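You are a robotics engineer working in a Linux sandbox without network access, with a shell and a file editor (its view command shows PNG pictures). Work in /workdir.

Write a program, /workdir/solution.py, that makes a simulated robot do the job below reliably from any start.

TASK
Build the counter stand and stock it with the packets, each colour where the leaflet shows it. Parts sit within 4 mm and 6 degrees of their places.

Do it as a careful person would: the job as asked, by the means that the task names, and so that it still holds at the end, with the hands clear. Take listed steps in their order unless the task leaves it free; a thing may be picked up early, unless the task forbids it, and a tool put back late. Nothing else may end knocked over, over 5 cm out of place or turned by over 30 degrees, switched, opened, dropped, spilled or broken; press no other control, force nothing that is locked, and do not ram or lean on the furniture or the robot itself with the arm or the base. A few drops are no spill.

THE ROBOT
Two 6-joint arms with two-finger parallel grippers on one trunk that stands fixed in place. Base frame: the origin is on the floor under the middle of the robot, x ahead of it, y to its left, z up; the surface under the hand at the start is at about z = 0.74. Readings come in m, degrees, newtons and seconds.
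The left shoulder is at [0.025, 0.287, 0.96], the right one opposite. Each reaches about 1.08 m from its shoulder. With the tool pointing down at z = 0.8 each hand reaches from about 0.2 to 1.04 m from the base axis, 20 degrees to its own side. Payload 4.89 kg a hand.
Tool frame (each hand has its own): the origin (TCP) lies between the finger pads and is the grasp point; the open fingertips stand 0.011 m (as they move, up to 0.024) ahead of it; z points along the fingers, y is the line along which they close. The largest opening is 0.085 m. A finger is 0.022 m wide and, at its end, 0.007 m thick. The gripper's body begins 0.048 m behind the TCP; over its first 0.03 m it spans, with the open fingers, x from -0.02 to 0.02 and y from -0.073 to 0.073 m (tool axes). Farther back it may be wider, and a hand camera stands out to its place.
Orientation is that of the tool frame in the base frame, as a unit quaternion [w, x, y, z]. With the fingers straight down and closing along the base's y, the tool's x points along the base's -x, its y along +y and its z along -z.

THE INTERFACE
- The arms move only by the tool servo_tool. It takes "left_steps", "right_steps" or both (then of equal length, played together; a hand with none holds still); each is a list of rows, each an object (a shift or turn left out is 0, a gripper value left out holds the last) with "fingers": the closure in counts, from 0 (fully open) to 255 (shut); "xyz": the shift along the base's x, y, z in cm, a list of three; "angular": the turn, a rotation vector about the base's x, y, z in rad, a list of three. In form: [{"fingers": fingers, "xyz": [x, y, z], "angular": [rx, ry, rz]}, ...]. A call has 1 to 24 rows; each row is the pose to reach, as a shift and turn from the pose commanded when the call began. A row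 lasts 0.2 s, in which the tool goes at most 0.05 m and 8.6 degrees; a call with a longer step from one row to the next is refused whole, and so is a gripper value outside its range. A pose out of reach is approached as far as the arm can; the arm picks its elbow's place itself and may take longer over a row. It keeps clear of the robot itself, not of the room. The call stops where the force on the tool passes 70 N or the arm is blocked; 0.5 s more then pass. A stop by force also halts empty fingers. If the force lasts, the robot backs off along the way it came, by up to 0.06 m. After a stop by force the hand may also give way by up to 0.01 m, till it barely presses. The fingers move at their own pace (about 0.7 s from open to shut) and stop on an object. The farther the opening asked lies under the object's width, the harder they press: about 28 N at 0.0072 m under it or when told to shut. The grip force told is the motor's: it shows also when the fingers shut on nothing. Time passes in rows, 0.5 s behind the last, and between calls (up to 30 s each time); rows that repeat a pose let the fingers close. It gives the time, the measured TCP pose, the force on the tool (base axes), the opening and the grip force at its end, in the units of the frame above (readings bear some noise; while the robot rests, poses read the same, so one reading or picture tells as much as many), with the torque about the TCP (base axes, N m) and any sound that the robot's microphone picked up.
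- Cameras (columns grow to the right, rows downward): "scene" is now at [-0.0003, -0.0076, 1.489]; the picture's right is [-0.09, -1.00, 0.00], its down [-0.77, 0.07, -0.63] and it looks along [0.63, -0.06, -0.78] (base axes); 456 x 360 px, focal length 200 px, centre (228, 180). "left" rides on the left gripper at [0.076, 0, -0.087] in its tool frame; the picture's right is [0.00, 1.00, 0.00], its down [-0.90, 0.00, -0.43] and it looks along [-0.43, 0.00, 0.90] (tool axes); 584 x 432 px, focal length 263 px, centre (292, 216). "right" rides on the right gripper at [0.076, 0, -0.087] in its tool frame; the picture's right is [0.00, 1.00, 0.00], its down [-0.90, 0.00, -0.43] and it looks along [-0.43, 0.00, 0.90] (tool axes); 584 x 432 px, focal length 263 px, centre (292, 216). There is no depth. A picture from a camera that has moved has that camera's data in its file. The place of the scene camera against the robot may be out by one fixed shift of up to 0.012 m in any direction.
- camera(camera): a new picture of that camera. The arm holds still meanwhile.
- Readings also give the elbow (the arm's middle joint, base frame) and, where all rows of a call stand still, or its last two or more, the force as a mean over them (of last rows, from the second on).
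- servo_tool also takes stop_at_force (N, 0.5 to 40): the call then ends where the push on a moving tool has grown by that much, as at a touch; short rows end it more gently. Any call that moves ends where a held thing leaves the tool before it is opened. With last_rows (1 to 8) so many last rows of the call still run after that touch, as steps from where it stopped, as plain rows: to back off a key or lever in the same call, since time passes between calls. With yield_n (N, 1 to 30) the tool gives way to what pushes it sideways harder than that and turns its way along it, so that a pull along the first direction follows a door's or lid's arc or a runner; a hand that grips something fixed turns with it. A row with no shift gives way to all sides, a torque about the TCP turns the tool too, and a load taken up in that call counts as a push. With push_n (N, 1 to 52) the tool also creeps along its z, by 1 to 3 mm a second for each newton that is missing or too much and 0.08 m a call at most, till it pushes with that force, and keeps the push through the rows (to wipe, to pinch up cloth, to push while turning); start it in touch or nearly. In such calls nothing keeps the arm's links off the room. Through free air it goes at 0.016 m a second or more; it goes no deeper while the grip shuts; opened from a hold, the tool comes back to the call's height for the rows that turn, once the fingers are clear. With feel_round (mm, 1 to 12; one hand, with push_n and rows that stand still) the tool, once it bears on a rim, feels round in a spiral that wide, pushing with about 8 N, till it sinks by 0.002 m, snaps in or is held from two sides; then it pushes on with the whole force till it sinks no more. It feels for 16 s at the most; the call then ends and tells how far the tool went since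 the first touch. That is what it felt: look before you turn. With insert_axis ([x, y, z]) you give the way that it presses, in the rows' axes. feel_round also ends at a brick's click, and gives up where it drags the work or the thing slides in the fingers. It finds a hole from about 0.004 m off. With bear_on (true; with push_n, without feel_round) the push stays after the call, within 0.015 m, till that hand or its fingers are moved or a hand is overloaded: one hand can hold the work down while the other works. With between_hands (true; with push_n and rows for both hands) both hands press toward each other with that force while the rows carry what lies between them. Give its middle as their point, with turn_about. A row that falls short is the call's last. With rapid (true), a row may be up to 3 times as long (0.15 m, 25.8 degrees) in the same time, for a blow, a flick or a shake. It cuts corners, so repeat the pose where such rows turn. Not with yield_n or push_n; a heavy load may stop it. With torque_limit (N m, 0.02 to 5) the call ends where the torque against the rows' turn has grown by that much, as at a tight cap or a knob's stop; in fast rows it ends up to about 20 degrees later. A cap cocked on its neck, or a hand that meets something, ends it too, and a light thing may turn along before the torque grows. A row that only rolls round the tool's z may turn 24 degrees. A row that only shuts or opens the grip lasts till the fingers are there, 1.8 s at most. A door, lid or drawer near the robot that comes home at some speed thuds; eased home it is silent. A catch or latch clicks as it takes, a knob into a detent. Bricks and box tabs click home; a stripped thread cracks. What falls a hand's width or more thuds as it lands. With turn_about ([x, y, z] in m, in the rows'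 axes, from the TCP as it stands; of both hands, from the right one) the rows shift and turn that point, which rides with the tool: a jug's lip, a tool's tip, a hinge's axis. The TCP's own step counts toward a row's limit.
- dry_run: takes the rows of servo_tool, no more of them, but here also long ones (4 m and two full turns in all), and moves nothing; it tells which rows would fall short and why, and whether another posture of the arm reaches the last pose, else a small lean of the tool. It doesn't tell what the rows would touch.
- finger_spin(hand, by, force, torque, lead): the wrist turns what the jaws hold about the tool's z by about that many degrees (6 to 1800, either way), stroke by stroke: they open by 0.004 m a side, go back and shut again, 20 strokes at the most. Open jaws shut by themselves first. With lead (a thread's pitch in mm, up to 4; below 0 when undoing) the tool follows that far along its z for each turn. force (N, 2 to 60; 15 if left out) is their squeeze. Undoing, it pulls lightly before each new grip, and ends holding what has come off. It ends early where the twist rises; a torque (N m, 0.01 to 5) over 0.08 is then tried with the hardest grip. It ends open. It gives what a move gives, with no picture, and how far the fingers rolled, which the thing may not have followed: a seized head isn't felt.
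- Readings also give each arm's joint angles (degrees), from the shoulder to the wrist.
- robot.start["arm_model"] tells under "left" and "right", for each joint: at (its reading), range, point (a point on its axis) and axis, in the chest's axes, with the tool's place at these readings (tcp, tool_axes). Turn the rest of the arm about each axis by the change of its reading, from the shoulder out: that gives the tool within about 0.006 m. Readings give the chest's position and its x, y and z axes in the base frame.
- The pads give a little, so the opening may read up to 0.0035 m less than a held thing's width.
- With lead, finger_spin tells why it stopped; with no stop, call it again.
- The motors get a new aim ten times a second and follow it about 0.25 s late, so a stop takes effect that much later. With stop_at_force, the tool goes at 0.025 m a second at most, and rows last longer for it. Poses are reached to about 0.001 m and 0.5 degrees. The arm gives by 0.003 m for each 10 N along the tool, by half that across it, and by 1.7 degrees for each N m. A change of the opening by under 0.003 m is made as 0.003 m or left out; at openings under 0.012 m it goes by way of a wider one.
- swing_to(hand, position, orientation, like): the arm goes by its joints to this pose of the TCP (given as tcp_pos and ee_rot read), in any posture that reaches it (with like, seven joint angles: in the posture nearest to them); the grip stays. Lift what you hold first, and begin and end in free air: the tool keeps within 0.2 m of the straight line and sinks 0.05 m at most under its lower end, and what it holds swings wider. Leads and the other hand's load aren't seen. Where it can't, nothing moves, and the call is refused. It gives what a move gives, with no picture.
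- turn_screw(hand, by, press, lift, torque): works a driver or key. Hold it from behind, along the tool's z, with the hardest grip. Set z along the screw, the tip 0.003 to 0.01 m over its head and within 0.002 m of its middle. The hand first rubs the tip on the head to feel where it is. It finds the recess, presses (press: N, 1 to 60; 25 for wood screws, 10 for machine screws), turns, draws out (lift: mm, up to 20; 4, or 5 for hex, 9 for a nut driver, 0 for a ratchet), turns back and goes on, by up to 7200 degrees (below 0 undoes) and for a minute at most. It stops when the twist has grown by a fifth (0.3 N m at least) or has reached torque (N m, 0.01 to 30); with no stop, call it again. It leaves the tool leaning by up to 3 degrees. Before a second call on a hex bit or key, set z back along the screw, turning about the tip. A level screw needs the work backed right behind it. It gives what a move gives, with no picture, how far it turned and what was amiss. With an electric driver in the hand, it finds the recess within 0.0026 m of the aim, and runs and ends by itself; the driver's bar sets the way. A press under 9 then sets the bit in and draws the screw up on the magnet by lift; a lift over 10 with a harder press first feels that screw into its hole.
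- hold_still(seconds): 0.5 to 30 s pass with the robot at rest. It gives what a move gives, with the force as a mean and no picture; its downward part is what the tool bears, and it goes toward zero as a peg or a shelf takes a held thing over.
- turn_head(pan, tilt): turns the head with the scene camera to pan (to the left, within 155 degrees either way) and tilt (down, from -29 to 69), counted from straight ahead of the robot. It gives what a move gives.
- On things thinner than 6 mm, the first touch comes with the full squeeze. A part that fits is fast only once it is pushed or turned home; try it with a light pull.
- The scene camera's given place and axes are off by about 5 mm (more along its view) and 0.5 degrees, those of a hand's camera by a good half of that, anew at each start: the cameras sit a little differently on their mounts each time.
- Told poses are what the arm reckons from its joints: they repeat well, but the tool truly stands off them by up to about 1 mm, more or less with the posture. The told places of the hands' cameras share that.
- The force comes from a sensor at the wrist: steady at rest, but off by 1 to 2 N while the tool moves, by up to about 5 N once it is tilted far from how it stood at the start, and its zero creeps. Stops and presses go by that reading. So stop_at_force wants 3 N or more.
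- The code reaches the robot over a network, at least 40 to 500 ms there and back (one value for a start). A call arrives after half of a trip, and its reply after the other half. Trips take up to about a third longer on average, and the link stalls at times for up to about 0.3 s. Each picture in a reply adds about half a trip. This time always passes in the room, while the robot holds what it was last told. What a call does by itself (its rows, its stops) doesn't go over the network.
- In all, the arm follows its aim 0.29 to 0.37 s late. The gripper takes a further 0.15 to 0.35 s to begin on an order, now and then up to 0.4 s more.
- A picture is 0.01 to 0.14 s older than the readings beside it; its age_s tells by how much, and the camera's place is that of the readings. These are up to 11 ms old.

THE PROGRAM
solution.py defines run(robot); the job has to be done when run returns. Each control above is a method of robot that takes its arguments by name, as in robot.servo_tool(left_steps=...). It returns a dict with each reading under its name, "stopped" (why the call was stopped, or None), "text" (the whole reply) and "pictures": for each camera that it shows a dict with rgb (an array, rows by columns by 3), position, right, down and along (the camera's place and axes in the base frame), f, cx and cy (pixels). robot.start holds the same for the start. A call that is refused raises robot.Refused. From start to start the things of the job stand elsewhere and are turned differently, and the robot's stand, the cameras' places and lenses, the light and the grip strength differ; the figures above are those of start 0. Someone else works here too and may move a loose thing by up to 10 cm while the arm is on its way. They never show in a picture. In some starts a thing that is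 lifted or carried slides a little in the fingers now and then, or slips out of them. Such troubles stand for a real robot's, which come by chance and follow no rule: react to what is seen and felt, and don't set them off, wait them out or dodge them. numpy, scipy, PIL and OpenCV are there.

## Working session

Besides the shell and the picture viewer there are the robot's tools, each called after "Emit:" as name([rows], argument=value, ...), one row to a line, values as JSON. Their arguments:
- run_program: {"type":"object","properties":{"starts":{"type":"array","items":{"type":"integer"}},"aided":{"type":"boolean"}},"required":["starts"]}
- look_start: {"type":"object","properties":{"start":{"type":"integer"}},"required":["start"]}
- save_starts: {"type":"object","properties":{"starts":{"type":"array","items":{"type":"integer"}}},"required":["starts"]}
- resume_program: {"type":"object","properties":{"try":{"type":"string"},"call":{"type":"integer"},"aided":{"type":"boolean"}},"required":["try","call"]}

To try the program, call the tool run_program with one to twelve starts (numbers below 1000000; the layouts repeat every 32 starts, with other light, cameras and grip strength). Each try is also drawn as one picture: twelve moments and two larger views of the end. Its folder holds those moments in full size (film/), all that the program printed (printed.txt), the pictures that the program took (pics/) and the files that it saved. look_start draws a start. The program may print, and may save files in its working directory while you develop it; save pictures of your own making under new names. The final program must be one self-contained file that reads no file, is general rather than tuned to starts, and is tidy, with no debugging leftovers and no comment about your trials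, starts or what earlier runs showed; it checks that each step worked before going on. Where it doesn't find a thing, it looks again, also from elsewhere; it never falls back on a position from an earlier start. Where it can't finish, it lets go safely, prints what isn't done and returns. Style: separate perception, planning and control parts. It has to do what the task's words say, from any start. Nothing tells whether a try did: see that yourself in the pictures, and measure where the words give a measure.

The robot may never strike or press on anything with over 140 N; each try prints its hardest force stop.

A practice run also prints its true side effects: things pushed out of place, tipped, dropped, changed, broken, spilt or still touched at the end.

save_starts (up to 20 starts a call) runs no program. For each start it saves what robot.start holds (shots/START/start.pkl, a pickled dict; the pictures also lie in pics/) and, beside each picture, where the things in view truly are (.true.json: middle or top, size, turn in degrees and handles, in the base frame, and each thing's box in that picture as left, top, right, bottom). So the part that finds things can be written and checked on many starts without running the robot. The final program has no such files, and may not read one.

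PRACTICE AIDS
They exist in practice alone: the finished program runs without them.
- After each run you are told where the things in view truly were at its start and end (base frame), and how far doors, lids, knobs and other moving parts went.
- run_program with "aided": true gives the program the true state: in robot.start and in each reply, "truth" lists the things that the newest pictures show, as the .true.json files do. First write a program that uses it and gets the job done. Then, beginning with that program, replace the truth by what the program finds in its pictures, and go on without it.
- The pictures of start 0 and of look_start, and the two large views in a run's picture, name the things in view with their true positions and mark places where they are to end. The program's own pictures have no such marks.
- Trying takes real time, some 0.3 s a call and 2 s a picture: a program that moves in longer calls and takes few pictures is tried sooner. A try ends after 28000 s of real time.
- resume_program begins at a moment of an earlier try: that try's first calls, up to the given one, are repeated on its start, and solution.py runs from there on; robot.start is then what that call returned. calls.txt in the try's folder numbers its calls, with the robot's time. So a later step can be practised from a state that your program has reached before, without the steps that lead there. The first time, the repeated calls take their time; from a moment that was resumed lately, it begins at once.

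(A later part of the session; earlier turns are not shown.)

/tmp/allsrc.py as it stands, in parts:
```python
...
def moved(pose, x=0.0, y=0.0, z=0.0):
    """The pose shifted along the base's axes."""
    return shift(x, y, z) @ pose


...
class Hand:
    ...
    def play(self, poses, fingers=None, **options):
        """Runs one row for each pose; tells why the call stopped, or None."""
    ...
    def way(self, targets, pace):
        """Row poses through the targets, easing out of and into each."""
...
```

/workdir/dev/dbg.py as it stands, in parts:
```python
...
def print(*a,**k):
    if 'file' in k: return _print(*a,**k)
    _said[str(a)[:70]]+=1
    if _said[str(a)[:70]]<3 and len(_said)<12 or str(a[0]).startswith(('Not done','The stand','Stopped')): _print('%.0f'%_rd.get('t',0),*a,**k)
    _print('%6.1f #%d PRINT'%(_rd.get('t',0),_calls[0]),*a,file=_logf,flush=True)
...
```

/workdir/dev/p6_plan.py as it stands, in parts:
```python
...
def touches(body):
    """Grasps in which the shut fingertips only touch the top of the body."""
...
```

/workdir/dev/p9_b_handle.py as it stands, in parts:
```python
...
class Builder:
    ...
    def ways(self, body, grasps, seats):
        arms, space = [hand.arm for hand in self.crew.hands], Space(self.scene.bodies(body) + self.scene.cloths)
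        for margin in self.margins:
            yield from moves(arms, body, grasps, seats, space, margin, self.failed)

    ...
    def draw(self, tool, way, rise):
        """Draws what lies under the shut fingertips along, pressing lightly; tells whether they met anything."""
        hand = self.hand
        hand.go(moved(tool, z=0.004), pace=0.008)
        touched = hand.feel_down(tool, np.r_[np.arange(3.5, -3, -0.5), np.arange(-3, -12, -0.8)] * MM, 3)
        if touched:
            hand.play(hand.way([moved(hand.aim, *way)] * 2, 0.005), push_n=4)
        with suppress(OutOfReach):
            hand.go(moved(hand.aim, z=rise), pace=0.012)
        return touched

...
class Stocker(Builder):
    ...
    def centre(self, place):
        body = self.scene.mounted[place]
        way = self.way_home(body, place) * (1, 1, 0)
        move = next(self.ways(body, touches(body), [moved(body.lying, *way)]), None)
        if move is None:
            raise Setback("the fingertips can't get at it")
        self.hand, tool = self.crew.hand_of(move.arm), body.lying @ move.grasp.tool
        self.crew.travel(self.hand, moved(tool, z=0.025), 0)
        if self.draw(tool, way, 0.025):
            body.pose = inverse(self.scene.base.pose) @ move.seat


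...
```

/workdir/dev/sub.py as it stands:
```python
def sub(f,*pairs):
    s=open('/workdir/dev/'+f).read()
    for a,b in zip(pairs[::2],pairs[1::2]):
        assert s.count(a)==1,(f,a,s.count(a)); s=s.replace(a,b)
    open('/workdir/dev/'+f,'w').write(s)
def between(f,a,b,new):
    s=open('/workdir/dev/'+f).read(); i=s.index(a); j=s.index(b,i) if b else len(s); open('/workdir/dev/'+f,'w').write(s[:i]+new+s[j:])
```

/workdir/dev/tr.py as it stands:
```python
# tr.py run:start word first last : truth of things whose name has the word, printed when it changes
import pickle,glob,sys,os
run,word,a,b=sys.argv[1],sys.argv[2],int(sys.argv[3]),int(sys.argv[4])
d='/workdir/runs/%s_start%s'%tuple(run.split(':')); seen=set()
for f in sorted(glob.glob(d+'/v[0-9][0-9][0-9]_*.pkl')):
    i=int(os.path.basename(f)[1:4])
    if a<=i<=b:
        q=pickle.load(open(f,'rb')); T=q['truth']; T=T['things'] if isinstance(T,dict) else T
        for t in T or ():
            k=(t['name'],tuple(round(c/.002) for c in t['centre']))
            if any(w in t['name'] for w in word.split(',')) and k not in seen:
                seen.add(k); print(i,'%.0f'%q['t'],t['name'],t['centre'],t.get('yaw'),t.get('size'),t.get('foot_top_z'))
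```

Emit:
run_program(starts=[413,414,415], aided=true)

```text
start 413: the program ran to its end; ended at 1027 s after 521 calls; force stops 0; side effects: none; picture: runs/033_start413/film.png
truly, at the start (base frame, m): stand base middle [0.655, -0.115, 0.761], turned -90.0 degrees; stepped side middle [0.669, 0.343, 0.791], turned -93.0 degrees; pocket shelf middle [0.722, 0.217, 0.751], turned -3.0 degrees; sign post middle [0.819, 0.336, 0.81], turned -93.0 degrees; stepped side middle [0.667, 0.303, 0.791], turned -93.0 degrees; pocket shelf middle [0.717, 0.114, 0.751], turned -3.0 degrees; sign post middle [0.817, 0.296, 0.81], turned -93.0 degrees; header sign middle [0.805, -0.415, 0.774], turned -90.0 degrees; shop packet middle [0.45, -0.536, 0.749], turned -37.0 degrees; shop packet middle [0.729, -0.33, 0.753], turned -90.0 degrees; shop packet middle [0.565, -0.415, 0.753], turned -85.0 degrees; shop packet middle [0.647, -0.5, 0.753], turned -95.0 degrees; shop packet middle [0.406, -0.375, 0.749], turned -161.0 degrees; shop packet middle [0.647, -0.415, 0.753], turned -85.0 degrees; shop packet middle [0.729, -0.5, 0.753], turned -95.0 degrees; shop packet middle [0.647, -0.33, 0.753], turned -90.0 degrees
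truly, at the end (base frame, m): stand base middle [0.655, -0.115, 0.761], turned -90.0 degrees; stepped side middle [0.679, 0.002, 0.79], turned -90.0 degrees; pocket shelf middle [0.717, -0.115, 0.831], turned -90.0 degrees; sign post middle [0.775, -0.03, 0.82], turned -92.0 degrees; stepped side middle [0.678, -0.232, 0.79], turned -90.0 degrees; pocket shelf middle [0.639, -0.115, 0.796], turned -90.0 degrees; sign post middle [0.775, -0.2, 0.82], turned -153.0 degrees; header sign middle [0.775, -0.115, 0.899], turned -90.0 degrees; shop packet middle [0.561, -0.045, 0.763], turned 0.0 degrees; shop packet middle [0.717, -0.185, 0.837], turned -90.0 degrees; shop packet middle [0.64, -0.115, 0.802], turned -91.0 degrees; shop packet middle [0.639, -0.044, 0.802], turned -90.0 degrees; shop packet middle [0.561, -0.185, 0.763], turned 178.0 degrees; shop packet middle [0.639, -0.185, 0.802], turned -90.0 degrees; shop packet middle [0.717, -0.044, 0.837], turned -90.0 degrees; shop packet middle [0.716, -0.114, 0.837], turned -90.0 degrees
1027 The stand is built and stocked.

start 414: the program ran to its end; ended at 1126 s after 529 calls; force stops 0; side effects: none; picture: runs/033_start414/film.png
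truly, at the start (base frame, m): stand base middle [0.705, -0.165, 0.761], turned -90.0 degrees; stepped side middle [0.66, 0.287, 0.791], turned -90.0 degrees; pocket shelf middle [0.72, 0.163, 0.751], turned 0.0 degrees; sign post middle [0.81, 0.287, 0.81], turned -90.0 degrees; stepped side middle [0.66, 0.247, 0.791], turned -90.0 degrees; pocket shelf middle [0.72, 0.06, 0.751], turned 0.0 degrees; sign post middle [0.81, 0.247, 0.81], turned -90.0 degrees; header sign middle [0.855, -0.465, 0.774], turned -90.0 degrees; shop packet middle [0.615, -0.549, 0.753], turned -95.0 degrees; shop packet middle [0.779, -0.379, 0.753], turned -90.0 degrees; shop packet middle [0.532, -0.379, 0.749], turned -10.0 degrees; shop packet middle [0.697, -0.549, 0.753], turned -95.0 degrees; shop packet middle [0.493, -0.565, 0.749], turned 167.0 degrees; shop packet middle [0.697, -0.464, 0.753], turned -85.0 degrees; shop packet middle [0.779, -0.549, 0.753], turned -95.0 degrees; shop packet middle [0.671, -0.363, 0.753], turned -24.0 degrees
truly, at the end (base frame, m): stand base middle [0.705, -0.165, 0.761], turned -90.0 degrees; stepped side middle [0.729, -0.048, 0.79], turned -90.0 degrees; pocket shelf middle [0.768, -0.165, 0.831], turned -90.0 degrees; sign post middle [0.825, -0.08, 0.82], turned -90.0 degrees; stepped side middle [0.729, -0.282, 0.79], turned -90.0 degrees; pocket shelf middle [0.69, -0.166, 0.796], turned -90.0 degrees; sign post middle [0.825, -0.25, 0.82], turned -120.0 degrees; header sign middle [0.825, -0.165, 0.899], turned -90.0 degrees; shop packet middle [0.689, -0.164, 0.802], turned -91.0 degrees; shop packet middle [0.767, -0.233, 0.837], turned -91.0 degrees; shop packet middle [0.611, -0.095, 0.763], turned 3.0 degrees; shop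 packet middle [0.689, -0.234, 0.802], turned -90.0 degrees; shop packet middle [0.611, -0.235, 0.763], turned -179.0 degrees; shop packet middle [0.768, -0.165, 0.837], turned -90.0 degrees; shop packet middle [0.767, -0.094, 0.837], turned -90.0 degrees; shop packet middle [0.689, -0.095, 0.802], turned -90.0 degrees
1126 The stand is built and stocked.

start 415: the program ran to its end; ended at 1184 s after 533 calls; force stops 0; side effects: none; picture: runs/033_start415/film.png
truly, at the start (base frame, m): stand base middle [0.705, -0.115, 0.761], turned -90.0 degrees; stepped side middle [0.696, 0.341, 0.791], turned -93.0 degrees; pocket shelf middle [0.75, 0.214, 0.751], turned -3.0 degrees; stepped side middle [0.694, 0.301, 0.791], turned -93.0 degrees; pocket shelf middle [0.744, 0.111, 0.751], turned -3.0 degrees; sign post middle [0.844, 0.293, 0.81], turned -93.0 degrees; header sign middle [0.855, -0.415, 0.774], turned -90.0 degrees; shop packet middle [0.417, -0.43, 0.749], turned 85.0 degrees; shop packet middle [0.779, -0.33, 0.753], turned -90.0 degrees; shop packet middle [0.514, -0.441, 0.749], turned 146.0 degrees; shop packet middle [0.697, -0.5, 0.753], turned -95.0 degrees; shop packet middle [0.511, -0.336, 0.749], turned 97.0 degrees; shop packet middle [0.697, -0.415, 0.753], turned -85.0 degrees; shop packet middle [0.779, -0.5, 0.753], turned -95.0 degrees; shop packet middle [0.671, -0.324, 0.753], turned -157.0 degrees; shop packet middle [0.779, -0.415, 0.753], turned -85.0 degrees
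truly, at the end (base frame, m): stand base middle [0.705, -0.115, 0.761], turned -90.0 degrees; stepped side middle [0.728, 0.002, 0.79], turned -90.0 degrees; pocket shelf middle [0.767, -0.115, 0.831], turned -90.0 degrees; sign post middle [0.825, -0.03, 0.82], turned -93.0 degrees; stepped side middle [0.728, -0.232, 0.79], turned -90.0 degrees; pocket shelf middle [0.689, -0.115, 0.796], turned -90.0 degrees; sign post middle [0.825, -0.2, 0.82], turned -153.0 degrees; header sign middle [0.825, -0.115, 0.899], turned -90.0 degrees; shop packet middle [0.611, -0.185, 0.763], turned 90.0 degrees; shop packet middle [0.767, -0.183, 0.837], turned -89.0 degrees; shop packet middle [0.689, -0.113, 0.802], turned 180.0 degrees; shop packet middle [0.689, -0.048, 0.802], turned -91.0 degrees; shop packet middle [0.611, -0.045, 0.763], turned 90.0 degrees; shop packet middle [0.766, -0.113, 0.837], turned -90.0 degrees; shop packet middle [0.766, -0.043, 0.837], turned -90.0 degrees; shop packet middle [0.689, -0.186, 0.802], turned 180.0 degrees
1184 The stand is built and stocked.
```

```bash
cd /workdir/dev; python3 t_end.py 033; grep -A8 " CENTRE" ../runs/033_start415/log.txt | cut -c1-215 | head -30; for s in 413 414 415; do grep " STAND" ../runs/033_start$s/log.txt | python3 -c "
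import sys,re,math
for l in sys.stdin: print([(m[1][0],m[2],round(math.hypot(*eval(m[3])[:2]),1)) for m in re.finditer(r'(\w+) packet[a-z ]+ \d+/(\S+) (\[.*?\]);',l)])"; done
```

```text
033_start413 p(0,0|0.5|y0) g(-0,-0|0.6|y0) p(1,0|1.0|y-1) w(0,1|0.3|y0) p(-0,0|0.4|y-2) w(-0,0|0.3|y0) g(0,1|0.8|y0) w(-1,1|1.8|y0)
033_start414 p(-0,1|1.0|y-1) g(0,2|1.4|y-1) p(-0,-0|0.4|y3) w(0,1|0.4|y0) p(0,-0|0.6|y1) w(1,0|0.7|y0) g(-0,1|0.7|y0) w(-0,-0|0.5|y0)
033_start415 p(0,-0|0.4|y0) g(0,2|1.8|y1) p(-0,2|2.0|y0) w(-0,-3|2.9|y-1) p(-0,-0|0.4|y0) w(-1,2|2.2|y0) g(-1,2|1.6|y0) w(0,-1|1.4|y0)
24 mean 1.0 >3: 0.04 >4: 0.00 max 3.0
g -0.25 0.40
w -0.03 0.43
p 0.25 0.19
1002.5 #463 CENTRE pink packet at the front right
1002.5 #463 PARK right
1008.0 #464   R 14 f None  (440.0 -479.6 1040.1 yaw 0.2 lean 0.2) d [0.  0.4 0.1] F [-0.7  0.  -0.5] w 85.3 g 0.0
1011.6 #465   L 12 f 255  (530.9 167.3 925.0 yaw 0.1 lean 0.2) d [-0.29 -0.22 -0.15] F [0.1 0.6 0.8] w 0.0 g 16.7
1015.1 #466   L 12 f 255  (613.7 -185.0 821.2 yaw 0.1 lean 0.1) d [ 0.42  0.41 -0.44] F [-0.2  0.9  0.1] w 0.0 g 16.5
1017.3 #467   L 5 f None  (613.1 -185.2 800.6 yaw 0.1 lean 0.1) d [-0.18  0.21 -0.04] F [0.  0.2 0.8] w 0.0 g 17.1
1021.1 #468   L 13 f None {'stop_at_force': 3} (613.2 -185.4 795.2 yaw 0.1 lean 0.1) d [-0.08  0.01  1.06] F [0.1 0.6 2.6] M [-0.05, -0.02, 0.0] w 0.0 g 11.4
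1022.8 #469   L 12 f None {'stop_at_force': 3} (613.2 -185.4 795.2 yaw 0.1 lean 0.1) d [-0.08  0.01 10.36] F [0.2 0.4 1.8] M [-0.03, -0.02, 0.0] w 0.0 g 11.2 stopped in row 4 (left hand): the force on the tool chang
1024.3 #470   L 2 f None {'push_n': 4} (611.1 -185.1 795.3 yaw 0.1 lean 0.2) d [ 0.41 -0.41  0.1 ] F [1.8 0.  4.2] M [-0.01, -0.01, -0.01] w 0.0 g 11.6
--
1026.2 #471 CENTRE white packet at the middle right
1026.2 #471 PARK left
1029.9 #472   L 12 f None  (520.5 207.6 934.1 yaw 0.1 lean 0.3) d [-0.42  0.38 -1.61] F [-0.6 -0.1  0.6] w 0.0 g 17.0
1033.5 #473   L 12 f None  (440.2 559.7 1039.1 yaw 0.0 lean 0.3) d [ 0.2 -0.3 -0.9] F [ 0.2 -0.6 -0.3] w 0.0 g 17.1
1037.3 #474   R 13 f 255  (687.3 -187.1 860.4 yaw 0.1 lean 0.1) d [ 0.3   0.32 -0.34] F [-1.  -1.2 -0.3] w 0.0 g 17.3
1039.5 #475   R 5 f None  (687.3 -187.0 839.9 yaw 0.1 lean 0.0) d [0.3  0.42 0.16] F [-0.7 -1.   0.5] w 0.0 g 17.0
1043.2 #476   R 13 f None {'stop_at_force': 3} (687.4 -187.7 834.0 yaw 0.1 lean 0.1) d [ 0.4  -0.28  0.76] F [-0.6 -0.8  2.4] M [0.1, -0.11, 0.04] w 0.0 g 11.1
1045.0 #477   R 12 f None {'stop_at_force': 3} (687.4 -187.7 834.0 yaw 0.1 lean 0.0) d [ 0.4  -0.28 10.06] F [-0.6 -0.7  0.7] M [0.09, -0.12, 0.04] w 0.0 g 11.1 stopped in row 4 (right hand): the force on the tool c
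1046.5 #478   R 2 f None {'push_n': 4} (688.6 -184.9 834.3 yaw 0.1 lean 0.1) d [-0.5   0.17  0.3 ] F [-1.7 -1.5  4.7] M [0.03, -0.02, 0.02] w 0.0 g 11.5
--
1048.4 #479 CENTRE white packet at the back centre
1050.6 #480   R 5 f 255  (766.7 -111.9 894.3 yaw 0.1 lean 0.0) d [-0.5   0.   -1.67] F [-0.4 -1.  -0.2] w 0.0 g 17.0
1052.7 #481   R 5 f None  (767.5 -112.1 874.1 yaw 0.1 lean 0.1) d [ 0.3  -0.2  -0.87] F [-0.9 -0.4 -0.3] w 0.0 g 16.7
1056.4 #482   R 13 f None {'stop_at_force': 3} (767.5 -112.3 869.3 yaw -0.3 lean 0.1) d [ 0.3  -0.4   0.83] F [-1.3 -0.8  2.4] M [0.09, -0.17, 0.04] w 0.0 g 11.7
1058.3 #483   R 12 f None {'stop_at_force': 3} (767.5 -112.3 869.3 yaw -0.3 lean 0.1) d [ 0.3  -0.4  10.13] F [-1.1 -0.9  1.4] M [0.1, -0.17, 0.02] w 0.0 g 11.3 stopped in row 4 (right hand): the force on the tool c
1059.9 #484   R 2 f None {'push_n': 4} (767.4 -114.7 869.3 yaw -0.3 lean 0.2) d [0.41 0.57 0.  ] F [-0.9 -0.1  3.6] M [0.07, -0.2, 0.02] w 0.0 g 10.8
1061.8 #485   R 4 f None  (766.7 -114.9 891.9 yaw -0.3 lean 0.1) d [-0.7 -0.2 -2.4] F [-1.  -0.6 -0.3] w 0.0 g 17.3
1061.8 #485 CENTRE pink packet at the front left
1061.8 #485 PARK right
1066.2 #486   R 16 f None  (439.8 -479.9 1038.5 yaw 0.1 lean 0.3) d [-0.2  0.1 -1.5] F [-1.4 -0.4 -1. ] w 0.0 g 17.5
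[('p', '1.00', 4.5), ('w', '0.67', 2.3), ('g', '1.00', 2.4), ('g', '1.00', 2.3), ('p', '1.00', 2.2), ('w', '0.62', 1.9), ('p', '1.00', 2.4), ('w', '0.68', 2.9), ('g', '1.00', 3.0)]
[('p', '1.00', 0.4), ('w', '0.78', 0.3), ('g', '1.00', 0.6), ('g', '1.00', 0.3), ('p', '1.00', 1.0), ('w', '0.63', 1.8), ('p', '1.00', 0.5), ('w', '0.72', 0.3), ('g', '1.00', 0.8)]
[('p', '1.00', 3.1), ('w', '0.58', 2.3), ('g', '1.00', 2.5), ('g', '1.00', 2.6), ('p', '1.00', 4.2), ('w', '0.69', 3.0), ('p', '1.00', 2.2), ('w', '0.67', 3.0), ('g', '1.00', 3.6)]
[('p', '1.00', 0.6), ('w', '0.66', 0.4), ('g', '1.00', 1.4), ('g', '1.00', 0.3), ('p', '1.00', 1.0), ('w', '0.70', 0.7), ('p', '1.00', 0.4), ('w', '0.69', 0.5), ('g', '1.00', 0.7)]
[('p', '1.00', 2.6), ('w', '0.85', 3.1), ('g', '1.00', 1.6), ('g', '1.00', 1.1), ('p', '1.00', 2.0), ('w', '0.85', 3.0), ('p', '1.00', 2.5), ('w', '0.86', 3.8), ('g', '1.00', 1.4)]
[('p', '1.00', 0.4), ('w', '0.87', 1.2), ('g', '1.00', 2.1), ('g', '1.00', 1.1), ('p', '1.00', 2.1), ('w', '0.86', 3.0), ('p', '1.00', 0.4), ('w', '0.87', 3.0), ('g', '1.00', 1.7)]
[('p', '1.00', 0.4), ('w', '0.86', 1.4), ('g', '1.00', 1.8), ('g', '1.00', 1.0), ('p', '1.00', 2.0), ('w', '0.84', 2.2), ('p', '1.00', 0.4), ('w', '0.86', 2.9), ('g', '1.00', 1.6)]
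```

```bash
cd /workdir/dev; grep -A12 " CENTRE white packet at the \(middle left\|back centre\)" ../runs/033_start415/log.txt | grep "CENTRE\|stop_at\|push_n" | cut -c1-200; grep " STAND" ../runs/033_start415/log.txt | grep -o "white packet[^;]*;"; grep -h "push_n" ../runs/033*/log.txt | grep -o "F \[[^]]*\]" | tr '\n' ' '
```

```text
1048.4 #479 CENTRE white packet at the back centre
1056.4 #482   R 13 f None {'stop_at_force': 3} (767.5 -112.3 869.3 yaw -0.3 lean 0.1) d [ 0.3  -0.4   0.83] F [-1.3 -0.8  2.4] M [0.09, -0.17, 0.04] w 0.0 g 11.7
1058.3 #483   R 12 f None {'stop_at_force': 3} (767.5 -112.3 869.3 yaw -0.3 lean 0.1) d [ 0.3  -0.4  10.13] F [-1.1 -0.9  1.4] M [0.1, -0.17, 0.02] w 0.0 g 11.3 stopped in row 4 (right hand): the forc
1059.9 #484   R 2 f None {'push_n': 4} (767.4 -114.7 869.3 yaw -0.3 lean 0.2) d [0.41 0.57 0.  ] F [-0.9 -0.1  3.6] M [0.07, -0.2, 0.02] w 0.0 g 10.8
1061.8 #485 CENTRE pink packet at the front left
1077.2 #489   L 13 f None {'stop_at_force': 3} (613.7 -45.6 795.3 yaw 0.1 lean 0.3) d [ 0.43 -0.36  0.98] F [-0.1  0.2  3.1] M [0.0, -0.04, 0.01] w 0.0 g 11.0
1082.5 #492 CENTRE white packet at the middle left
1090.6 #495   L 13 f None {'stop_at_force': 3} (688.6 -48.5 834.3 yaw 0.0 lean 0.6) d [0.61 0.03 0.8 ] F [0.1 0.7 3.7] M [-0.07, 0.05, 0.0] w 0.0 g 11.1
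1092.5 #496   L 12 f None {'stop_at_force': 3} (688.6 -48.5 834.3 yaw 0.0 lean 0.6) d [ 0.61  0.03 10.1 ] F [0.2 0.3 1.8] M [-0.02, -0.02, 0.0] w 0.0 g 10.8 stopped in row 4 (left hand): the force on 
1094.0 #497   L 2 f None {'push_n': 4} (689.0 -44.7 834.5 yaw 0.0 lean 0.6) d [-0.42  0.06  0.2 ] F [-0.4 -0.9  4.1] M [0.06, 0.09, 0.0] w 0.0 g 11.4
1118.4 #508 CENTRE white packet at the back centre
1128.3 #511   R 13 f None {'stop_at_force': 3} (767.7 -111.6 869.2 yaw -0.0 lean 0.3) d [0.68 0.34 0.83] F [-0.9 -0.7  0.8] M [0.09, -0.14, 0.02] w 0.0 g 10.9
1130.2 #512   R 12 f None {'stop_at_force': 3} (767.7 -111.6 869.2 yaw -0.0 lean 0.4) d [ 0.68  0.34 10.13] F [-1.  -0.6  0.3] M [0.06, -0.17, 0.02] w 0.0 g 11.1 stopped in row 4 (right hand): the for
1131.6 #513   R 2 f None {'push_n': 4} (767.2 -114.3 869.3 yaw -0.0 lean 0.4) d [-0.07  0.25  0.1 ] F [0.7 0.6 5.8] M [0.0, -0.18, 0.02] w 0.0 g 11.3
1133.6 #514 CENTRE white packet at the middle left
1149.0 #518   L 13 f None {'stop_at_force': 3} (688.2 -47.9 834.1 yaw 0.0 lean 0.0) d [-0.37 -0.07  0.75] F [0.  0.4 2.6] M [-0.04, -0.02, 0.02] w 0.0 g 11.2
1150.7 #519   L 12 f None {'stop_at_force': 3} (688.2 -47.9 834.1 yaw 0.0 lean 0.0) d [-0.37 -0.07 10.05] F [0.1 0.4 2. ] M [-0.04, -0.04, 0.02] w 0.0 g 10.5 stopped in row 4 (left hand): the force on
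1152.3 #520   L 2 f None {'push_n': 4} (688.6 -44.9 834.6 yaw 0.0 lean 0.1) d [ 0.23 -0.01  0.5 ] F [-0.5 -0.3  2.9] M [-0.02, 0.02, -0.02] w 0.0 g 11.1
white packet at the middle right 314/0.85 [-1.7, -2.6, 1.0, 0.0, -0.0, -0.0];
white packet at the back centre 318/0.85 [0.5, 3.0, 1.0, -0.0, -0.0, 0.0];
white packet at the middle left 321/0.86 [-0.8, -3.7, 1.2, 0.0, 0.0, 0.0];
white packet at the middle right 320/0.87 [-0.2, -1.2, 1.2, 0.0, -0.0, -0.0];
white packet at the back centre 318/0.86 [0.4, 3.0, 0.9, -0.0, -0.0, 0.0];
white packet at the middle left 318/0.87 [-0.2, -3.0, 1.1, 0.0, 0.0, 0.0];
white packet at the middle right 312/0.86 [-0.2, -1.4, 0.8, 0.0, -0.0, -0.0];
white packet at the back centre 318/0.84 [-0.8, 2.0, 1.0, 0.0, -0.0, 0.0];
white packet at the middle left 317/0.86 [0.1, -2.9, 1.0, 0.0, 0.0, 0.0];
F [-1.3 -0.7  3.7] F [-1.7  1.   6.4] F [1.9 0.6 4.5] F [-0.2  1.   5.2] F [-1.6 -0.3  5.6] F [1.  1.7 4.6] F [-1.4 -0.3  5.8] F [-1.2  0.4  3.8] F [1.9 2.4 6.4] F [-2.3  2.   6.2] F [-2.3  1.3  6.3] F [ 1.5 -0.5  3.6] F [1.5 1.6 5.2] F [-0.5  0.9  5.8] F [ 1.5 -0.6  3.2] F [ 0.2 -0.1  2.8] F [-2.4  0.8  5.5] F [1.8 0.  4.2] F [-1.7 -1.5  4.7] F [-0.9 -0.1  3.6] F [1.  0.6 2.8] F [-0.4 -0.9  4.1] F [0.7 0.6 5.8] F [-0.5 -0.3  2.9] 
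```

```bash
cd /workdir/dev; cat > /tmp/ed.py <<'E'
exec(open('/workdir/dev/sub.py').read())
sub('p9_b_handle.py',
'''            hand.play(hand.way([moved(hand.aim, *way)] * 2, 0.005), push_n=4)
''','''            pace = max(0.0012, np.linalg.norm(way) / 14)
            hand.play([hand.aim] * 4 + hand.way([moved(hand.aim, *way)] * 2, pace), push_n=4)
''',
'''        move = next(self.ways(body, touches(body), [moved(body.lying, *way)]), None)
''','''        options = islice(self.ways(body, touches(body), [moved(body.lying, *way)]), 12)
        move = min(options, key=lambda move: move.arm is not self.hand.arm, default=None)
''')
E
python3 /tmp/ed.py; cat p4_find.py
```

```text
# =====================================================================================
# Perception, second part: finding the table and the parts.
# =====================================================================================

TABLE_SIZE = np.array([0.8, 1.23])
CELL = 0.002
LAYER = 0.006


def find_table(view):
    """The near right corner of the table top, or None: its outline has green inside and none outside."""
    origin, step, band = np.array([0.0, -1.2]), 0.005, 10
    share, shown = view.flattened(view.tinted(TABLE_GREEN), shift(*origin, TABLE), (280, 460), step)
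    inside = np.pad(np.zeros(np.round(TABLE_SIZE / step).astype(int) - 2 * band, np.float32), band, constant_values=1)
    scores = cv2.matchTemplate(share * shown, np.pad(inside, band, constant_values=-1), cv2.TM_CCORR) / inside.sum()
    cell = np.array(np.unravel_index(scores.argmax(), scores.shape))
    return origin + step * (cell + band) if scores.max() > 0.35 else None


def find_cloths(views, area):
    """The purple cloths in the area, as low boxes that hide nothing."""
    step, corner = 0.01, np.r_[area[0], TABLE]
    size = np.ceil((area[1] - area[0]) / step).astype(int)
    flats = [view.flattened(view.tinted(PURPLE), shift(*corner + 0.01 * UP), size, step) for view in views]
    patches, count = label(sum((share - 0.4) * shown for share, shown in flats) > 0)
    cloths = []
    for cells in (np.argwhere(patches == index + 1) for index in range(count)):
        rows = [step * np.pad(cells[cells[:, 0] == row], ((0, 0), (0, 1))) for row in np.unique(cells[:, 0])]
        boxes = [(row[0] - (step / 2, step / 2, 0), row[-1] + (step / 2, step / 2, 0.03)) for row in rows]
        if len(cells) > 50:
            cloths.append(Body(Shape("cloth", film=boxes), shift(*corner)))
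    return cloths


def around(point, radius):
    """A square area, as its lowest and highest x and y."""
    return np.array([point[:2] - radius, point[:2] + radius])


def evidence(view, shape, known=()):
    """How well each pixel suits a further body of the shape, and which pixels count.

    Known things of its colour are blanked out; but before the base a post still shows as a narrow bright strip.
    """
    share, covers = view.tinted(shape.tint), [body for body in known if body.shape.tint in (shape.tint, None)]
    for base in [body for body in covers if body.shape is BASE]:
        width = int(0.0125 * view.focal / np.linalg.norm(view.pose[:3, 3] - base.centre)) | 1
        ridges = cv2.morphologyEx(np.log(view.image[..., 0] + 6), cv2.MORPH_TOPHAT, np.ones((width, width)))
        share = share * np.clip(ridges / 0.07, view.free_of([base]), 1)
        covers[covers.index(base)] = Body(BASE_RIMS, base.pose)
    return share, view.free_of(covers)


def occupancy(views, signs, corner, cells):
    """For a level grid, how much the evidence of the views agrees that each point belongs to a body."""
    flats = [view.flattened(share, shift(*corner), cells, CELL, mask) for view, (share, mask) in zip(views, signs)]
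    share, shown = (np.array(column) for column in zip(*flats))
    count = shown.sum(0)
    mean = (share * shown).sum(0) / np.maximum(count, 1)
    least = np.where(shown, share, 1).min(0)
    sure = np.minimum(0.4 + 0.3 * count, 1) if len(views) > 1 else 1
    return np.where(count > 0, sure * (mean + least) / 2, 0.3).astype(np.float32)


def template(shape, rest):
    """Points well inside the resting shape, and points just beside it."""
    core = np.concatenate([lattice(*(np.array([low, high]) + np.minimum((high - low) / 2, 0.005) * [[1], [-1]]), 0.01)
                           for low, high in shape.blocks])
    halo = lattice(shape.bounds[0] - 0.01, shape.bounds[1] + 0.01, 0.007)
    halo = apply(rest, halo[~within(halo, shape.blocks, 0.007) & within(halo, shape.blocks, 0.013)])
    core = apply(rest, core)
    low, high = core[:, 2].min(), core[:, 2].max()
    halo = halo[(halo[:, 2] > low - 0.005) & (halo[:, 2] < high + (0.015 if high - low > 0.02 else 0.005))]
    draw = np.random.default_rng(0)
    far = np.linalg.norm(halo[:, :2] - core[:, :2].mean(0), axis=1) ** 4
    return core[draw.permutation(len(core))[:90]], halo[draw.choice(len(halo), 90, p=far / far.sum())]


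def upright_guesses(shape, views, floor, area, count):
    """The scores and poses, upright on the floor within the area, that the colours suit best."""
    pad = int(np.linalg.norm(np.abs(shape.bounds).max(0) + 0.02) / CELL)
    spots = np.ceil((area[1] - area[0]) / CELL).astype(int)
    stride = 1 if shape is POST else 2
    signs = [evidence(view, shape) for view in views]

    @cache
    def layer(index):
        return occupancy(views, signs, (*(area[0] - pad * CELL), TABLE + index * LAYER), spots + 2 * pad)

    def mean_at(points):
        cells = np.round((points - TABLE * UP) / [CELL, CELL, LAYER]).astype(int) + [pad, pad, 0]
        return sum(layer(k)[i:i + spots[0]:stride, j:j + spots[1]:stride] for i, j, k in cells) / len(cells)

    core, halo = template(shape, shift(z=floor))
    yaws = np.arange(0, max(shape.period, 1), 4)
    scores = np.array([mean_at(apply(turn("z", yaw), core)) - 0.8 * mean_at(apply(turn("z", yaw), halo))
                       for yaw in yaws])
    peaks = (scores == maximum_filter(scores, (7, 9, 9), mode=("wrap", "nearest", "nearest"))) & (scores > 0.15)
    found = [(scores[k, i, j], upright(*(area[0] + CELL * stride * np.array([i, j])), floor, yaws[k]))
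             for k, i, j in np.argwhere(peaks)]
    return sorted(found, key=lambda guess: -guess[0])[:count]


def relief(bodies, corner, cells):
    """For a level grid, about how high the bodies rise over the table."""
    points = np.concatenate([apply(body.lying, lattice(*corners, 0.02)) for body in bodies
                             for corners in body.shape.blocks]) - corner
    spots = np.round(points[:, :2] / CELL).astype(int)
    inside, heights = ((spots >= 0) & (spots < cells)).all(1), np.zeros(cells)
    np.maximum.at(heights, tuple(spots[inside].T), points[inside, 2])
    return maximum_filter(heights, 15)


def tumbled_guesses(shape, views, area, known, count):
    """The same for any way of lying on the table or on the known bodies, by a random search."""
    draw = np.random.default_rng(0)
    flat = min(RESTS[shape], key=lambda rest: apply(rest, shape.middle)[2])
    flat = moved(flat, *-apply(flat, shape.middle))
    core, halo = template(shape, flat)
    points = np.concatenate([core, halo])
    corner, steps = np.r_[area[0], TABLE], np.array([CELL, CELL, LAYER / 2])
    signs, cells = [evidence(view, shape, known) for view in views], np.ceil((area[1] - area[0]) / CELL).astype(int)
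    volume = np.stack([occupancy(views, signs, corner + height * UP, cells)
                       for height in np.arange(0, 0.2, steps[2])], -1)
    ground = relief(known, corner, cells) / steps[2]

    def score(poses):
        spots = (poses[:, :3, :3] @ points.T + poses[:, :3, 3:] - corner[:, None]) / steps[:, None]
        values = map_coordinates(volume, spots.swapaxes(0, 1), order=1)
        x, y, z = spots[:, :, :len(core)].swapaxes(0, 1)
        afloat = (z - map_coordinates(ground, (x, y), order=0)).min(1) - 10
        amiss = np.maximum(-z.min(1), 0) + np.maximum(afloat, 0)
        return values[:, :len(core)].mean(1) - 0.8 * values[:, len(core):].mean(1) - 0.05 * amiss

    size = 24000
    poses = np.tile(np.eye(4), (size, 1, 1))
    tilts = draw.normal(size=(size, 2)) * draw.choice([3, 15, 90], (size, 1)) + 180 * draw.integers(2, size=(size, 2))
    poses[:, :3, :3] = Rotation.from_euler("xyz", np.c_[tilts, draw.uniform(0, 360, size)], degrees=True).as_matrix()
    weights = np.maximum(volume - 0.3, 1e-3).ravel().astype(float) ** 3
    voxels = np.array(np.unravel_index(draw.choice(volume.size, size, p=weights / weights.sum()), volume.shape)).T
    poses[:, :3, 3] = corner + steps * voxels - dot(poses[:, :3, :3], draw.choice(core, size)[:, None, :])
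    poses = poses[np.argsort(-score(poses))[:400]]
    scores = score(poses)
    for scale in np.geomspace(1, 0.08, 160):
        rivals = poses @ twist(scale * sigmas(10, 10, 6, 10, 10, 12) * draw.normal(size=(len(poses), 6)))
        rival_scores = score(rivals)
        better = rival_scores > scores
        poses[better], scores[better] = rivals[better], rival_scores[better]
    found = []
    for index in np.argsort(-scores):
        pose = poses[index] @ flat
        skin = apply(pose, shape.skin)
        if len(found) < count and all(cdist(skin, apply(other, shape.skin)).min(1).max() > 0.02 for _, other in found):
            found.append((scores[index], pose))
    return found


def overlap(a, b):
    """The share of one body that lies in or right at another that it could be mistaken for."""
    if a.shape.tint is CRIMSON and b.shape.tint is not CRIMSON:
        return 0.0
    return within(apply(inverse(b.lying) @ a.lying, a.shape.skin), b.shape.blocks, 0.002).mean()


def print_height(body, views):
    """How much paler the upper half of the header's faces is than the lower, where there is no print."""
    total = 0.0
    for view in views:
        face = 0.007 * np.sign(apply(inverse(body.lying), view.pose[:3, 3])[0])
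        upper = lattice(np.array([face, -0.1, 0.036]), np.array([face, 0.1, 0.048]), 0.004)
        pixels = np.array([view.project(apply(body.lying, spots)) for spots in (upper, upper - 0.024 * UP)])
        redness = hues(view.sample(pixels))[0]
        total += (redness[1] - redness[0])[view.shows(pixels[0]) & view.shows(pixels[1])].sum()
    return total


def right_way_round(body, play, views, others):
    """The body, or one of its look-alikes if that suits the views better."""
    rivals = [Body(body.shape, body.pose @ turned) for turned in look_alikes(body.shape)]
    for rival in rivals:
        fit({rival: play}, views, others, sway=ROUGH)
    return max([body, *rivals], key=lambda one: print_height(one, views) if one.shape is HEADER else one.merit)


def by_its_ends(post, views, known):
    """The post's pose, slid along itself or turned end over end to suit the width that the views show along it."""
    stations, slides = np.arange(-50, 183), np.arange(-35, 36)
    along = stations - slides[:, None]
    profiles = np.interp([along, 132 - along], (-1, 1, 114, 116, 131, 133), (0, 1, 1, 0.62, 0.62, 0))
    misfits = 0.03 * np.abs(slides) + [[0], [1]]
    for view in views:
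        x, y, _ = apply(inverse(post.pose), view.pose[:3, 3])
        strip = post.pose @ turn("z", np.degrees(np.arctan2(y, x))) @ turn("y", -90) @ shift(stations[0] * MM, -0.011)
        image, mask = evidence(view, POST, known)
        share, shown = view.flattened(image, strip, (len(stations), 23), MM, mask)
        widths, seen = share.sum(1), shown.all(1)
        shaft = widths[seen & (np.abs(stations - 66) < 45)]
        if len(shaft) > 15 and np.median(shaft) > 8:
            misfits = misfits + np.abs(profiles - widths / np.median(shaft))[..., seen].sum(-1)
    flipped, slide = np.unravel_index(misfits.argmin(), misfits.shape)
    return post.pose @ shift(z=slides[slide] * MM) @ (look_alikes(POST)[0] if flipped else np.eye(4))


def find_parts(shape, guesses, play, views, count, known=(), fixtures=()):
    """Up to count bodies of the shape, other than the known ones, whose edges the views bear out."""
    tried, found, others = [], [], [*known, *fixtures]
    for score, pose in guesses:
        body = Body(shape, pose)
        if all(overlap(body, other) < 0.5 for other in known):
            fit({body: play}, views, others, sway=ROUGH)
            if body.seen > 40:
                tried.append((body.matched + score, body))
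    for merit, body in sorted(tried, key=lambda entry: -entry[0]):
        apart = all(overlap(body, other) < 0.4 for other in [*found, *known])
        if len(found) < count and apart and merit > (1.23 if shape is POST else 0.95):
            found.append(right_way_round(body, play, views, others))
    return [body for body in found if body.matched > 0.35]
```

View /workdir/runs/033_start414/film.png

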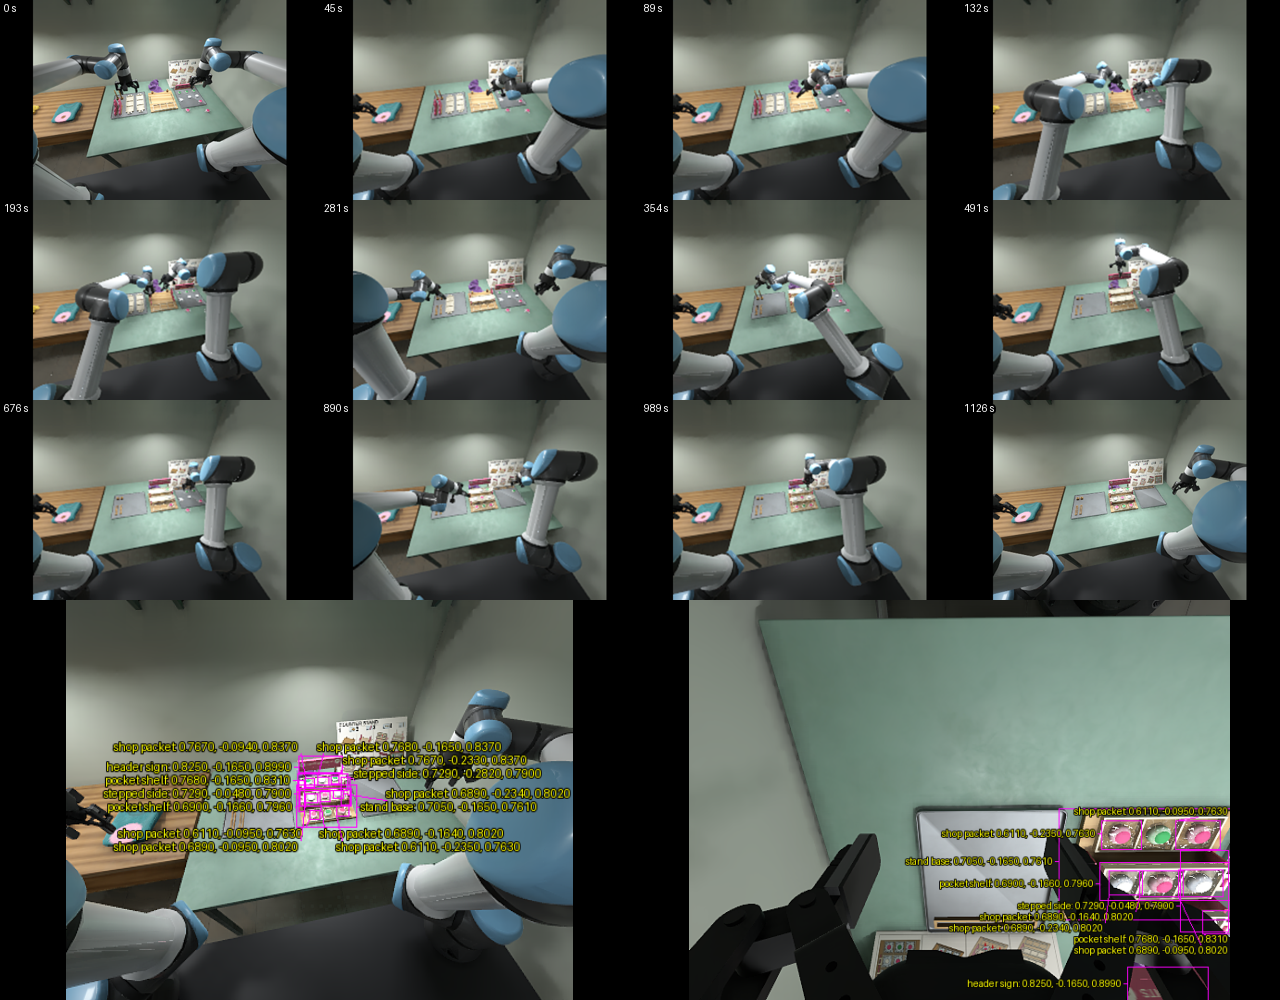

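```bash
cd /workdir/dev; sed -n 1030,1215p ../runs/032_start113/log.txt | grep -v "   fit \[\|  view \| [RL] [0-9]* f None  (\| [RL] [0-9]* f 0  (\|PARK\|WITHDRAW\|   base \|shelf \| side \| post \|header " | cut -c1-200 | head -75; python3 tr.py 032:113 packet 148 185 | awk '$6<0.72 && $6>0.66 || 1' | grep "\[0.6[89]\|\[0.70"
```

```text
 817.0 #447 IDENTIFY pink packet  
 817.0 #447    find pink packet [148, 149, 150, 151, 152, 153, 154, 155, 156, 157, 158, 159, 160, 161] []
 817.0 #447 REVIEW
 817.0 #447 CHECK_STAND
 859.6 #457        green packet  (-94.9 1.5 14.9 yaw -0.0 lean 0.0) by [-0.19 -0.01  0.17 -0.   -0.   -0.  ] seen 208 m 1.00
 859.6 #457 FILL pink packet at the middle centre
 859.6 #457 GRIP_SERVES pink packet at the middle centre
 859.6 #457 FETCH pink packet at the middle centre
 859.6 #457 EXAMINE pink packet
 868.4 #461    find pink packet [166, 167] ['(608.0 -482.0 743.7 yaw 0.0 lean 0.0)']
 868.4 #461    wide [166, 167] 0.0s pink packet  (607.8 -483.1 742.3 yaw -0.0 lean 0.0) by [-0.23 -1.14 -1.35  0.   -0.   -0.  ] seen 104 m 0.91
 868.4 #461    wide [166, 167] 0.0s pink packet  (608.8 -481.7 742.6 yaw 0.0 lean 6.3) by [ 0.79  0.35 -1.08  5.19 -3.55  0.  ] seen 104 m 1.00
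 868.4 #461    film yaw 12.0
 868.4 #461 TAKE 
 873.6 #462   R 18 f 39  (607.8 -483.4 791.9 yaw -78.1 lean 0.2) d [ 0.03 -0.26  0.26] F [0.4 0.  0. ] w 72.3 g 0.0
 873.6 #463        pink packet  (607.8 -485.2 740.0 yaw 12.0 lean 0.0) by [-0.39 -2.02  0.    0.   -0.    0.  ] seen 52 m 1.00
 873.6 #463    film yaw -4.0
 877.4 #465   R 8 f None {'stop_at_force': 5} (608.2 -485.3 761.2 yaw -81.9 lean 0.1) d [ 0.4  -0.11 -0.3 ] F [ 0.4  0.6 -0.1] M [-0.03, 0.04, -0.01] w 72.3 g 0.1
 879.5 #466   R 1 f 99  (608.2 -485.3 761.6 yaw -81.9 lean 0.1) d [ 0.4  -0.11  0.1 ] F [ 0.6  0.3 -0.2] w 61.7 g 35.0
 881.4 #467 LINE_UP  
 881.4 #467 LINE_UP  
 881.4 #468    wide [169] 0.0s pink packet right (0.2 -0.4 21.5 yaw -90.0 lean 0.0) by [-0.38  0.18  0.04  0.   -0.    0.  ] seen 52 m 1.00
 881.4 #468        pink packet right (0.2 -0.4 21.4 yaw -90.0 lean 0.0) by [-0.03  0.05  0.05  0.   -0.   -0.  ] seen 52 m 1.00
 881.4 #468        green packet  (-94.9 1.5 14.9 yaw -0.0 lean 0.0) by [0. 0. 0. 0. 0. 0.] seen 0 m 0.00
 885.2 #469 GOAL_FOR 
 885.2 #469 CAN_SET 
 885.2 #469 HALTING_HEIGHT  
 894.5 #474    wide [170, 171] 0.0s pink packet right (0.3 -0.3 21.5 yaw -90.0 lean 0.0) by [-0.27  0.05 -0.1   0.   -0.    0.  ] seen 104 m 0.96
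 894.5 #474        pink packet right (0.7 -0.3 21.2 yaw -90.0 lean 0.0) by [-0.07  0.38  0.36  0.   -0.    0.  ] seen 104 m 0.89
 894.5 #474        green packet  (-94.9 1.5 14.8 yaw -0.0 lean 0.0) by [ 0.05 -0.07 -0.06  0.    0.    0.  ] seen 104 m 1.00
 894.5 #474 GOAL_FOR 
 894.5 #474 CAN_SET 
 896.5 #475 SET_IN  
 898.1 #476   R 9 f None {'stop_at_force': 3.5} (700.3 -13.8 836.1 yaw -0.3 lean 0.4) d [ 0.8   0.81 12.19] F [ 0.4 -0.3  0.8] M [0.04, 0.02, -0.01] w 61.7 g 34.8 stopped in row 5 (right hand): the fo
 898.1 #476   !! set_in Setback('it met something above its pocket')
 898.1 #476   !! fill Setback('it met something above its pocket')
 898.1 #476 PRINT pink packet at the middle centre: it met something above its pocket
 898.1 #476 RECOVER
 903.2 #478 FILL pink packet at the middle centre
 903.2 #478 GRIP_SERVES pink packet at the middle centre
 903.2 #478 CAN_SET 
 903.2 #478 LINE_UP  
 903.2 #478 LINE_UP  
 903.2 #479    wide [172] 0.0s pink packet right (0.3 -0.3 21.5 yaw -90.0 lean 0.0) by [-0.26 -0.35 -0.31  0.   -0.    0.  ] seen 52 m 0.96
 903.2 #479        pink packet right (0.2 -0.3 21.6 yaw -90.0 lean 0.0) by [-0.03 -0.13 -0.16  0.   -0.    0.  ] seen 52 m 0.96
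 903.2 #479        green packet  (-94.9 1.5 14.5 yaw -0.0 lean 0.0) by [-0.08  0.05 -0.32 -0.   -0.    0.  ] seen 52 m 1.00
 904.9 #480 GOAL_FOR 
 904.9 #480 CAN_SET 
 904.9 #480 HALTING_HEIGHT  
 911.1 #485    wide [173, 174] 0.0s pink packet right (0.1 -0.3 21.7 yaw -90.0 lean 0.0) by [-0.27 -0.04 -0.07  0.   -0.   -0.  ] seen 104 m 0.98
 911.1 #485        pink packet right (0.8 -0.4 21.0 yaw -90.0 lean 0.0) by [-0.1   0.64  0.68  0.   -0.   -0.  ] seen 104 m 0.94
 911.1 #485        green packet  (-94.9 1.5 14.6 yaw -0.0 lean 0.0) by [ 0.08 -0.05  0.08  0.    0.    0.  ] seen 104 m 1.00
 911.1 #485 GOAL_FOR 
 911.1 #485 CAN_SET 
 913.2 #486 SET_IN  
 914.7 #487   R 9 f None {'stop_at_force': 3.5} (700.3 -14.8 836.1 yaw -0.3 lean 0.3) d [ 0.41 -0.05 12.62] F [0.6 0.1 0.5] M [-0.01, 0.03, -0.01] w 61.7 g 33.9 stopped in row 4 (right hand): the forc
 914.7 #487   !! set_in Setback('it met something above its pocket')
 914.7 #487   !! fill Setback('it met something above its pocket')
 914.7 #487 PRINT pink packet at the middle centre: it met something above its pocket
 914.7 #487 RECOVER
 919.8 #489 SET_DOWN 
 919.8 #489 LINE_UP  
 919.8 #489 LINE_UP  
 919.8 #490    wide [175] 0.0s pink packet right (0.4 -0.3 21.4 yaw -90.0 lean 0.0) by [-0.26 -0.38 -0.35  0.   -0.    0.  ] seen 52 m 0.98
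 919.8 #490        pink packet right (0.3 -0.3 21.5 yaw -90.0 lean 0.0) by [-0.02 -0.09 -0.11  0.   -0.   -0.  ] seen 52 m 0.98
 919.8 #490        green packet  (-94.9 1.5 14.3 yaw 0.0 lean 0.0) by [-0.03  0.05 -0.32 -0.   -0.    0.  ] seen 52 m 1.00
 919.8 #490 GOAL_FOR 
 919.8 #490 CAN_SET 
 919.8 #490 HALTING_HEIGHT  
 933.4 #496    wide [176, 177] 0.0s pink packet right (0.3 -0.4 21.4 yaw -90.0 lean 0.0) by [-0.35 -0.03  0.05  0.   -0.   -0.  ] seen 104 m 1.00
 933.4 #496        pink packet right (0.3 -0.4 21.4 yaw -90.0 lean 0.0) by [-0.05  0.04  0.05  0.   -0.    0.  ] seen 104 m 1.00
 933.4 #496        green packet  (-94.9 1.5 14.3 yaw 0.0 lean 0.0) by [0. 0. 0. 0. 0. 0.] seen 0 m 0.00
 933.4 #496 GOAL_FOR 
 933.4 #496 CAN_SET 
 938.5 #498   R 13 f None {'stop_at_force': 4} (608.1 -485.5 761.8 yaw -81.8 lean 0.2) d [-0.15 -0.06  1.3 ] F [0.6 0.5 0.4] M [-0.03, 0.04, -0.02] w 61.7 g 35.1 stopped in row 13 (right hand): the fo
148 776 shop packet [0.707, -0.413, 0.753] 179.0 [0.058, 0.06, 0.017] [0.744, 0.761]
148 776 shop packet [0.694, -0.003, 0.807] -152.0 [0.058, 0.06, 0.017] [0.786, 0.827]
148 776 shop packet [0.697, -0.315, 0.753] -85.0 [0.058, 0.06, 0.017] [0.744, 0.761]
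148 776 shop packet [0.698, -0.084, 0.802] -92.0 [0.058, 0.06, 0.017] [0.793, 0.81]
170 894 shop packet [0.696, -0.015, 0.83] -176.0 [0.058, 0.06, 0.017] [0.818, 0.842]
172 903 shop packet [0.697, -0.014, 0.834] -176.0 [0.058, 0.06, 0.017] [0.822, 0.846]
172 903 shop packet [0.694, -0.006, 0.806] -152.0 [0.058, 0.06, 0.017] [0.79, 0.822]
173 911 shop packet [0.696, -0.015, 0.832] -176.0 [0.058, 0.06, 0.017] [0.82, 0.843]
175 920 shop packet [0.697, -0.015, 0.834] -176.0 [0.058, 0.06, 0.017] [0.822, 0.846]
185 982 shop packet [0.697, -0.315, 0.792] -85.0 [0.058, 0.06, 0.017] [0.783, 0.802]
```

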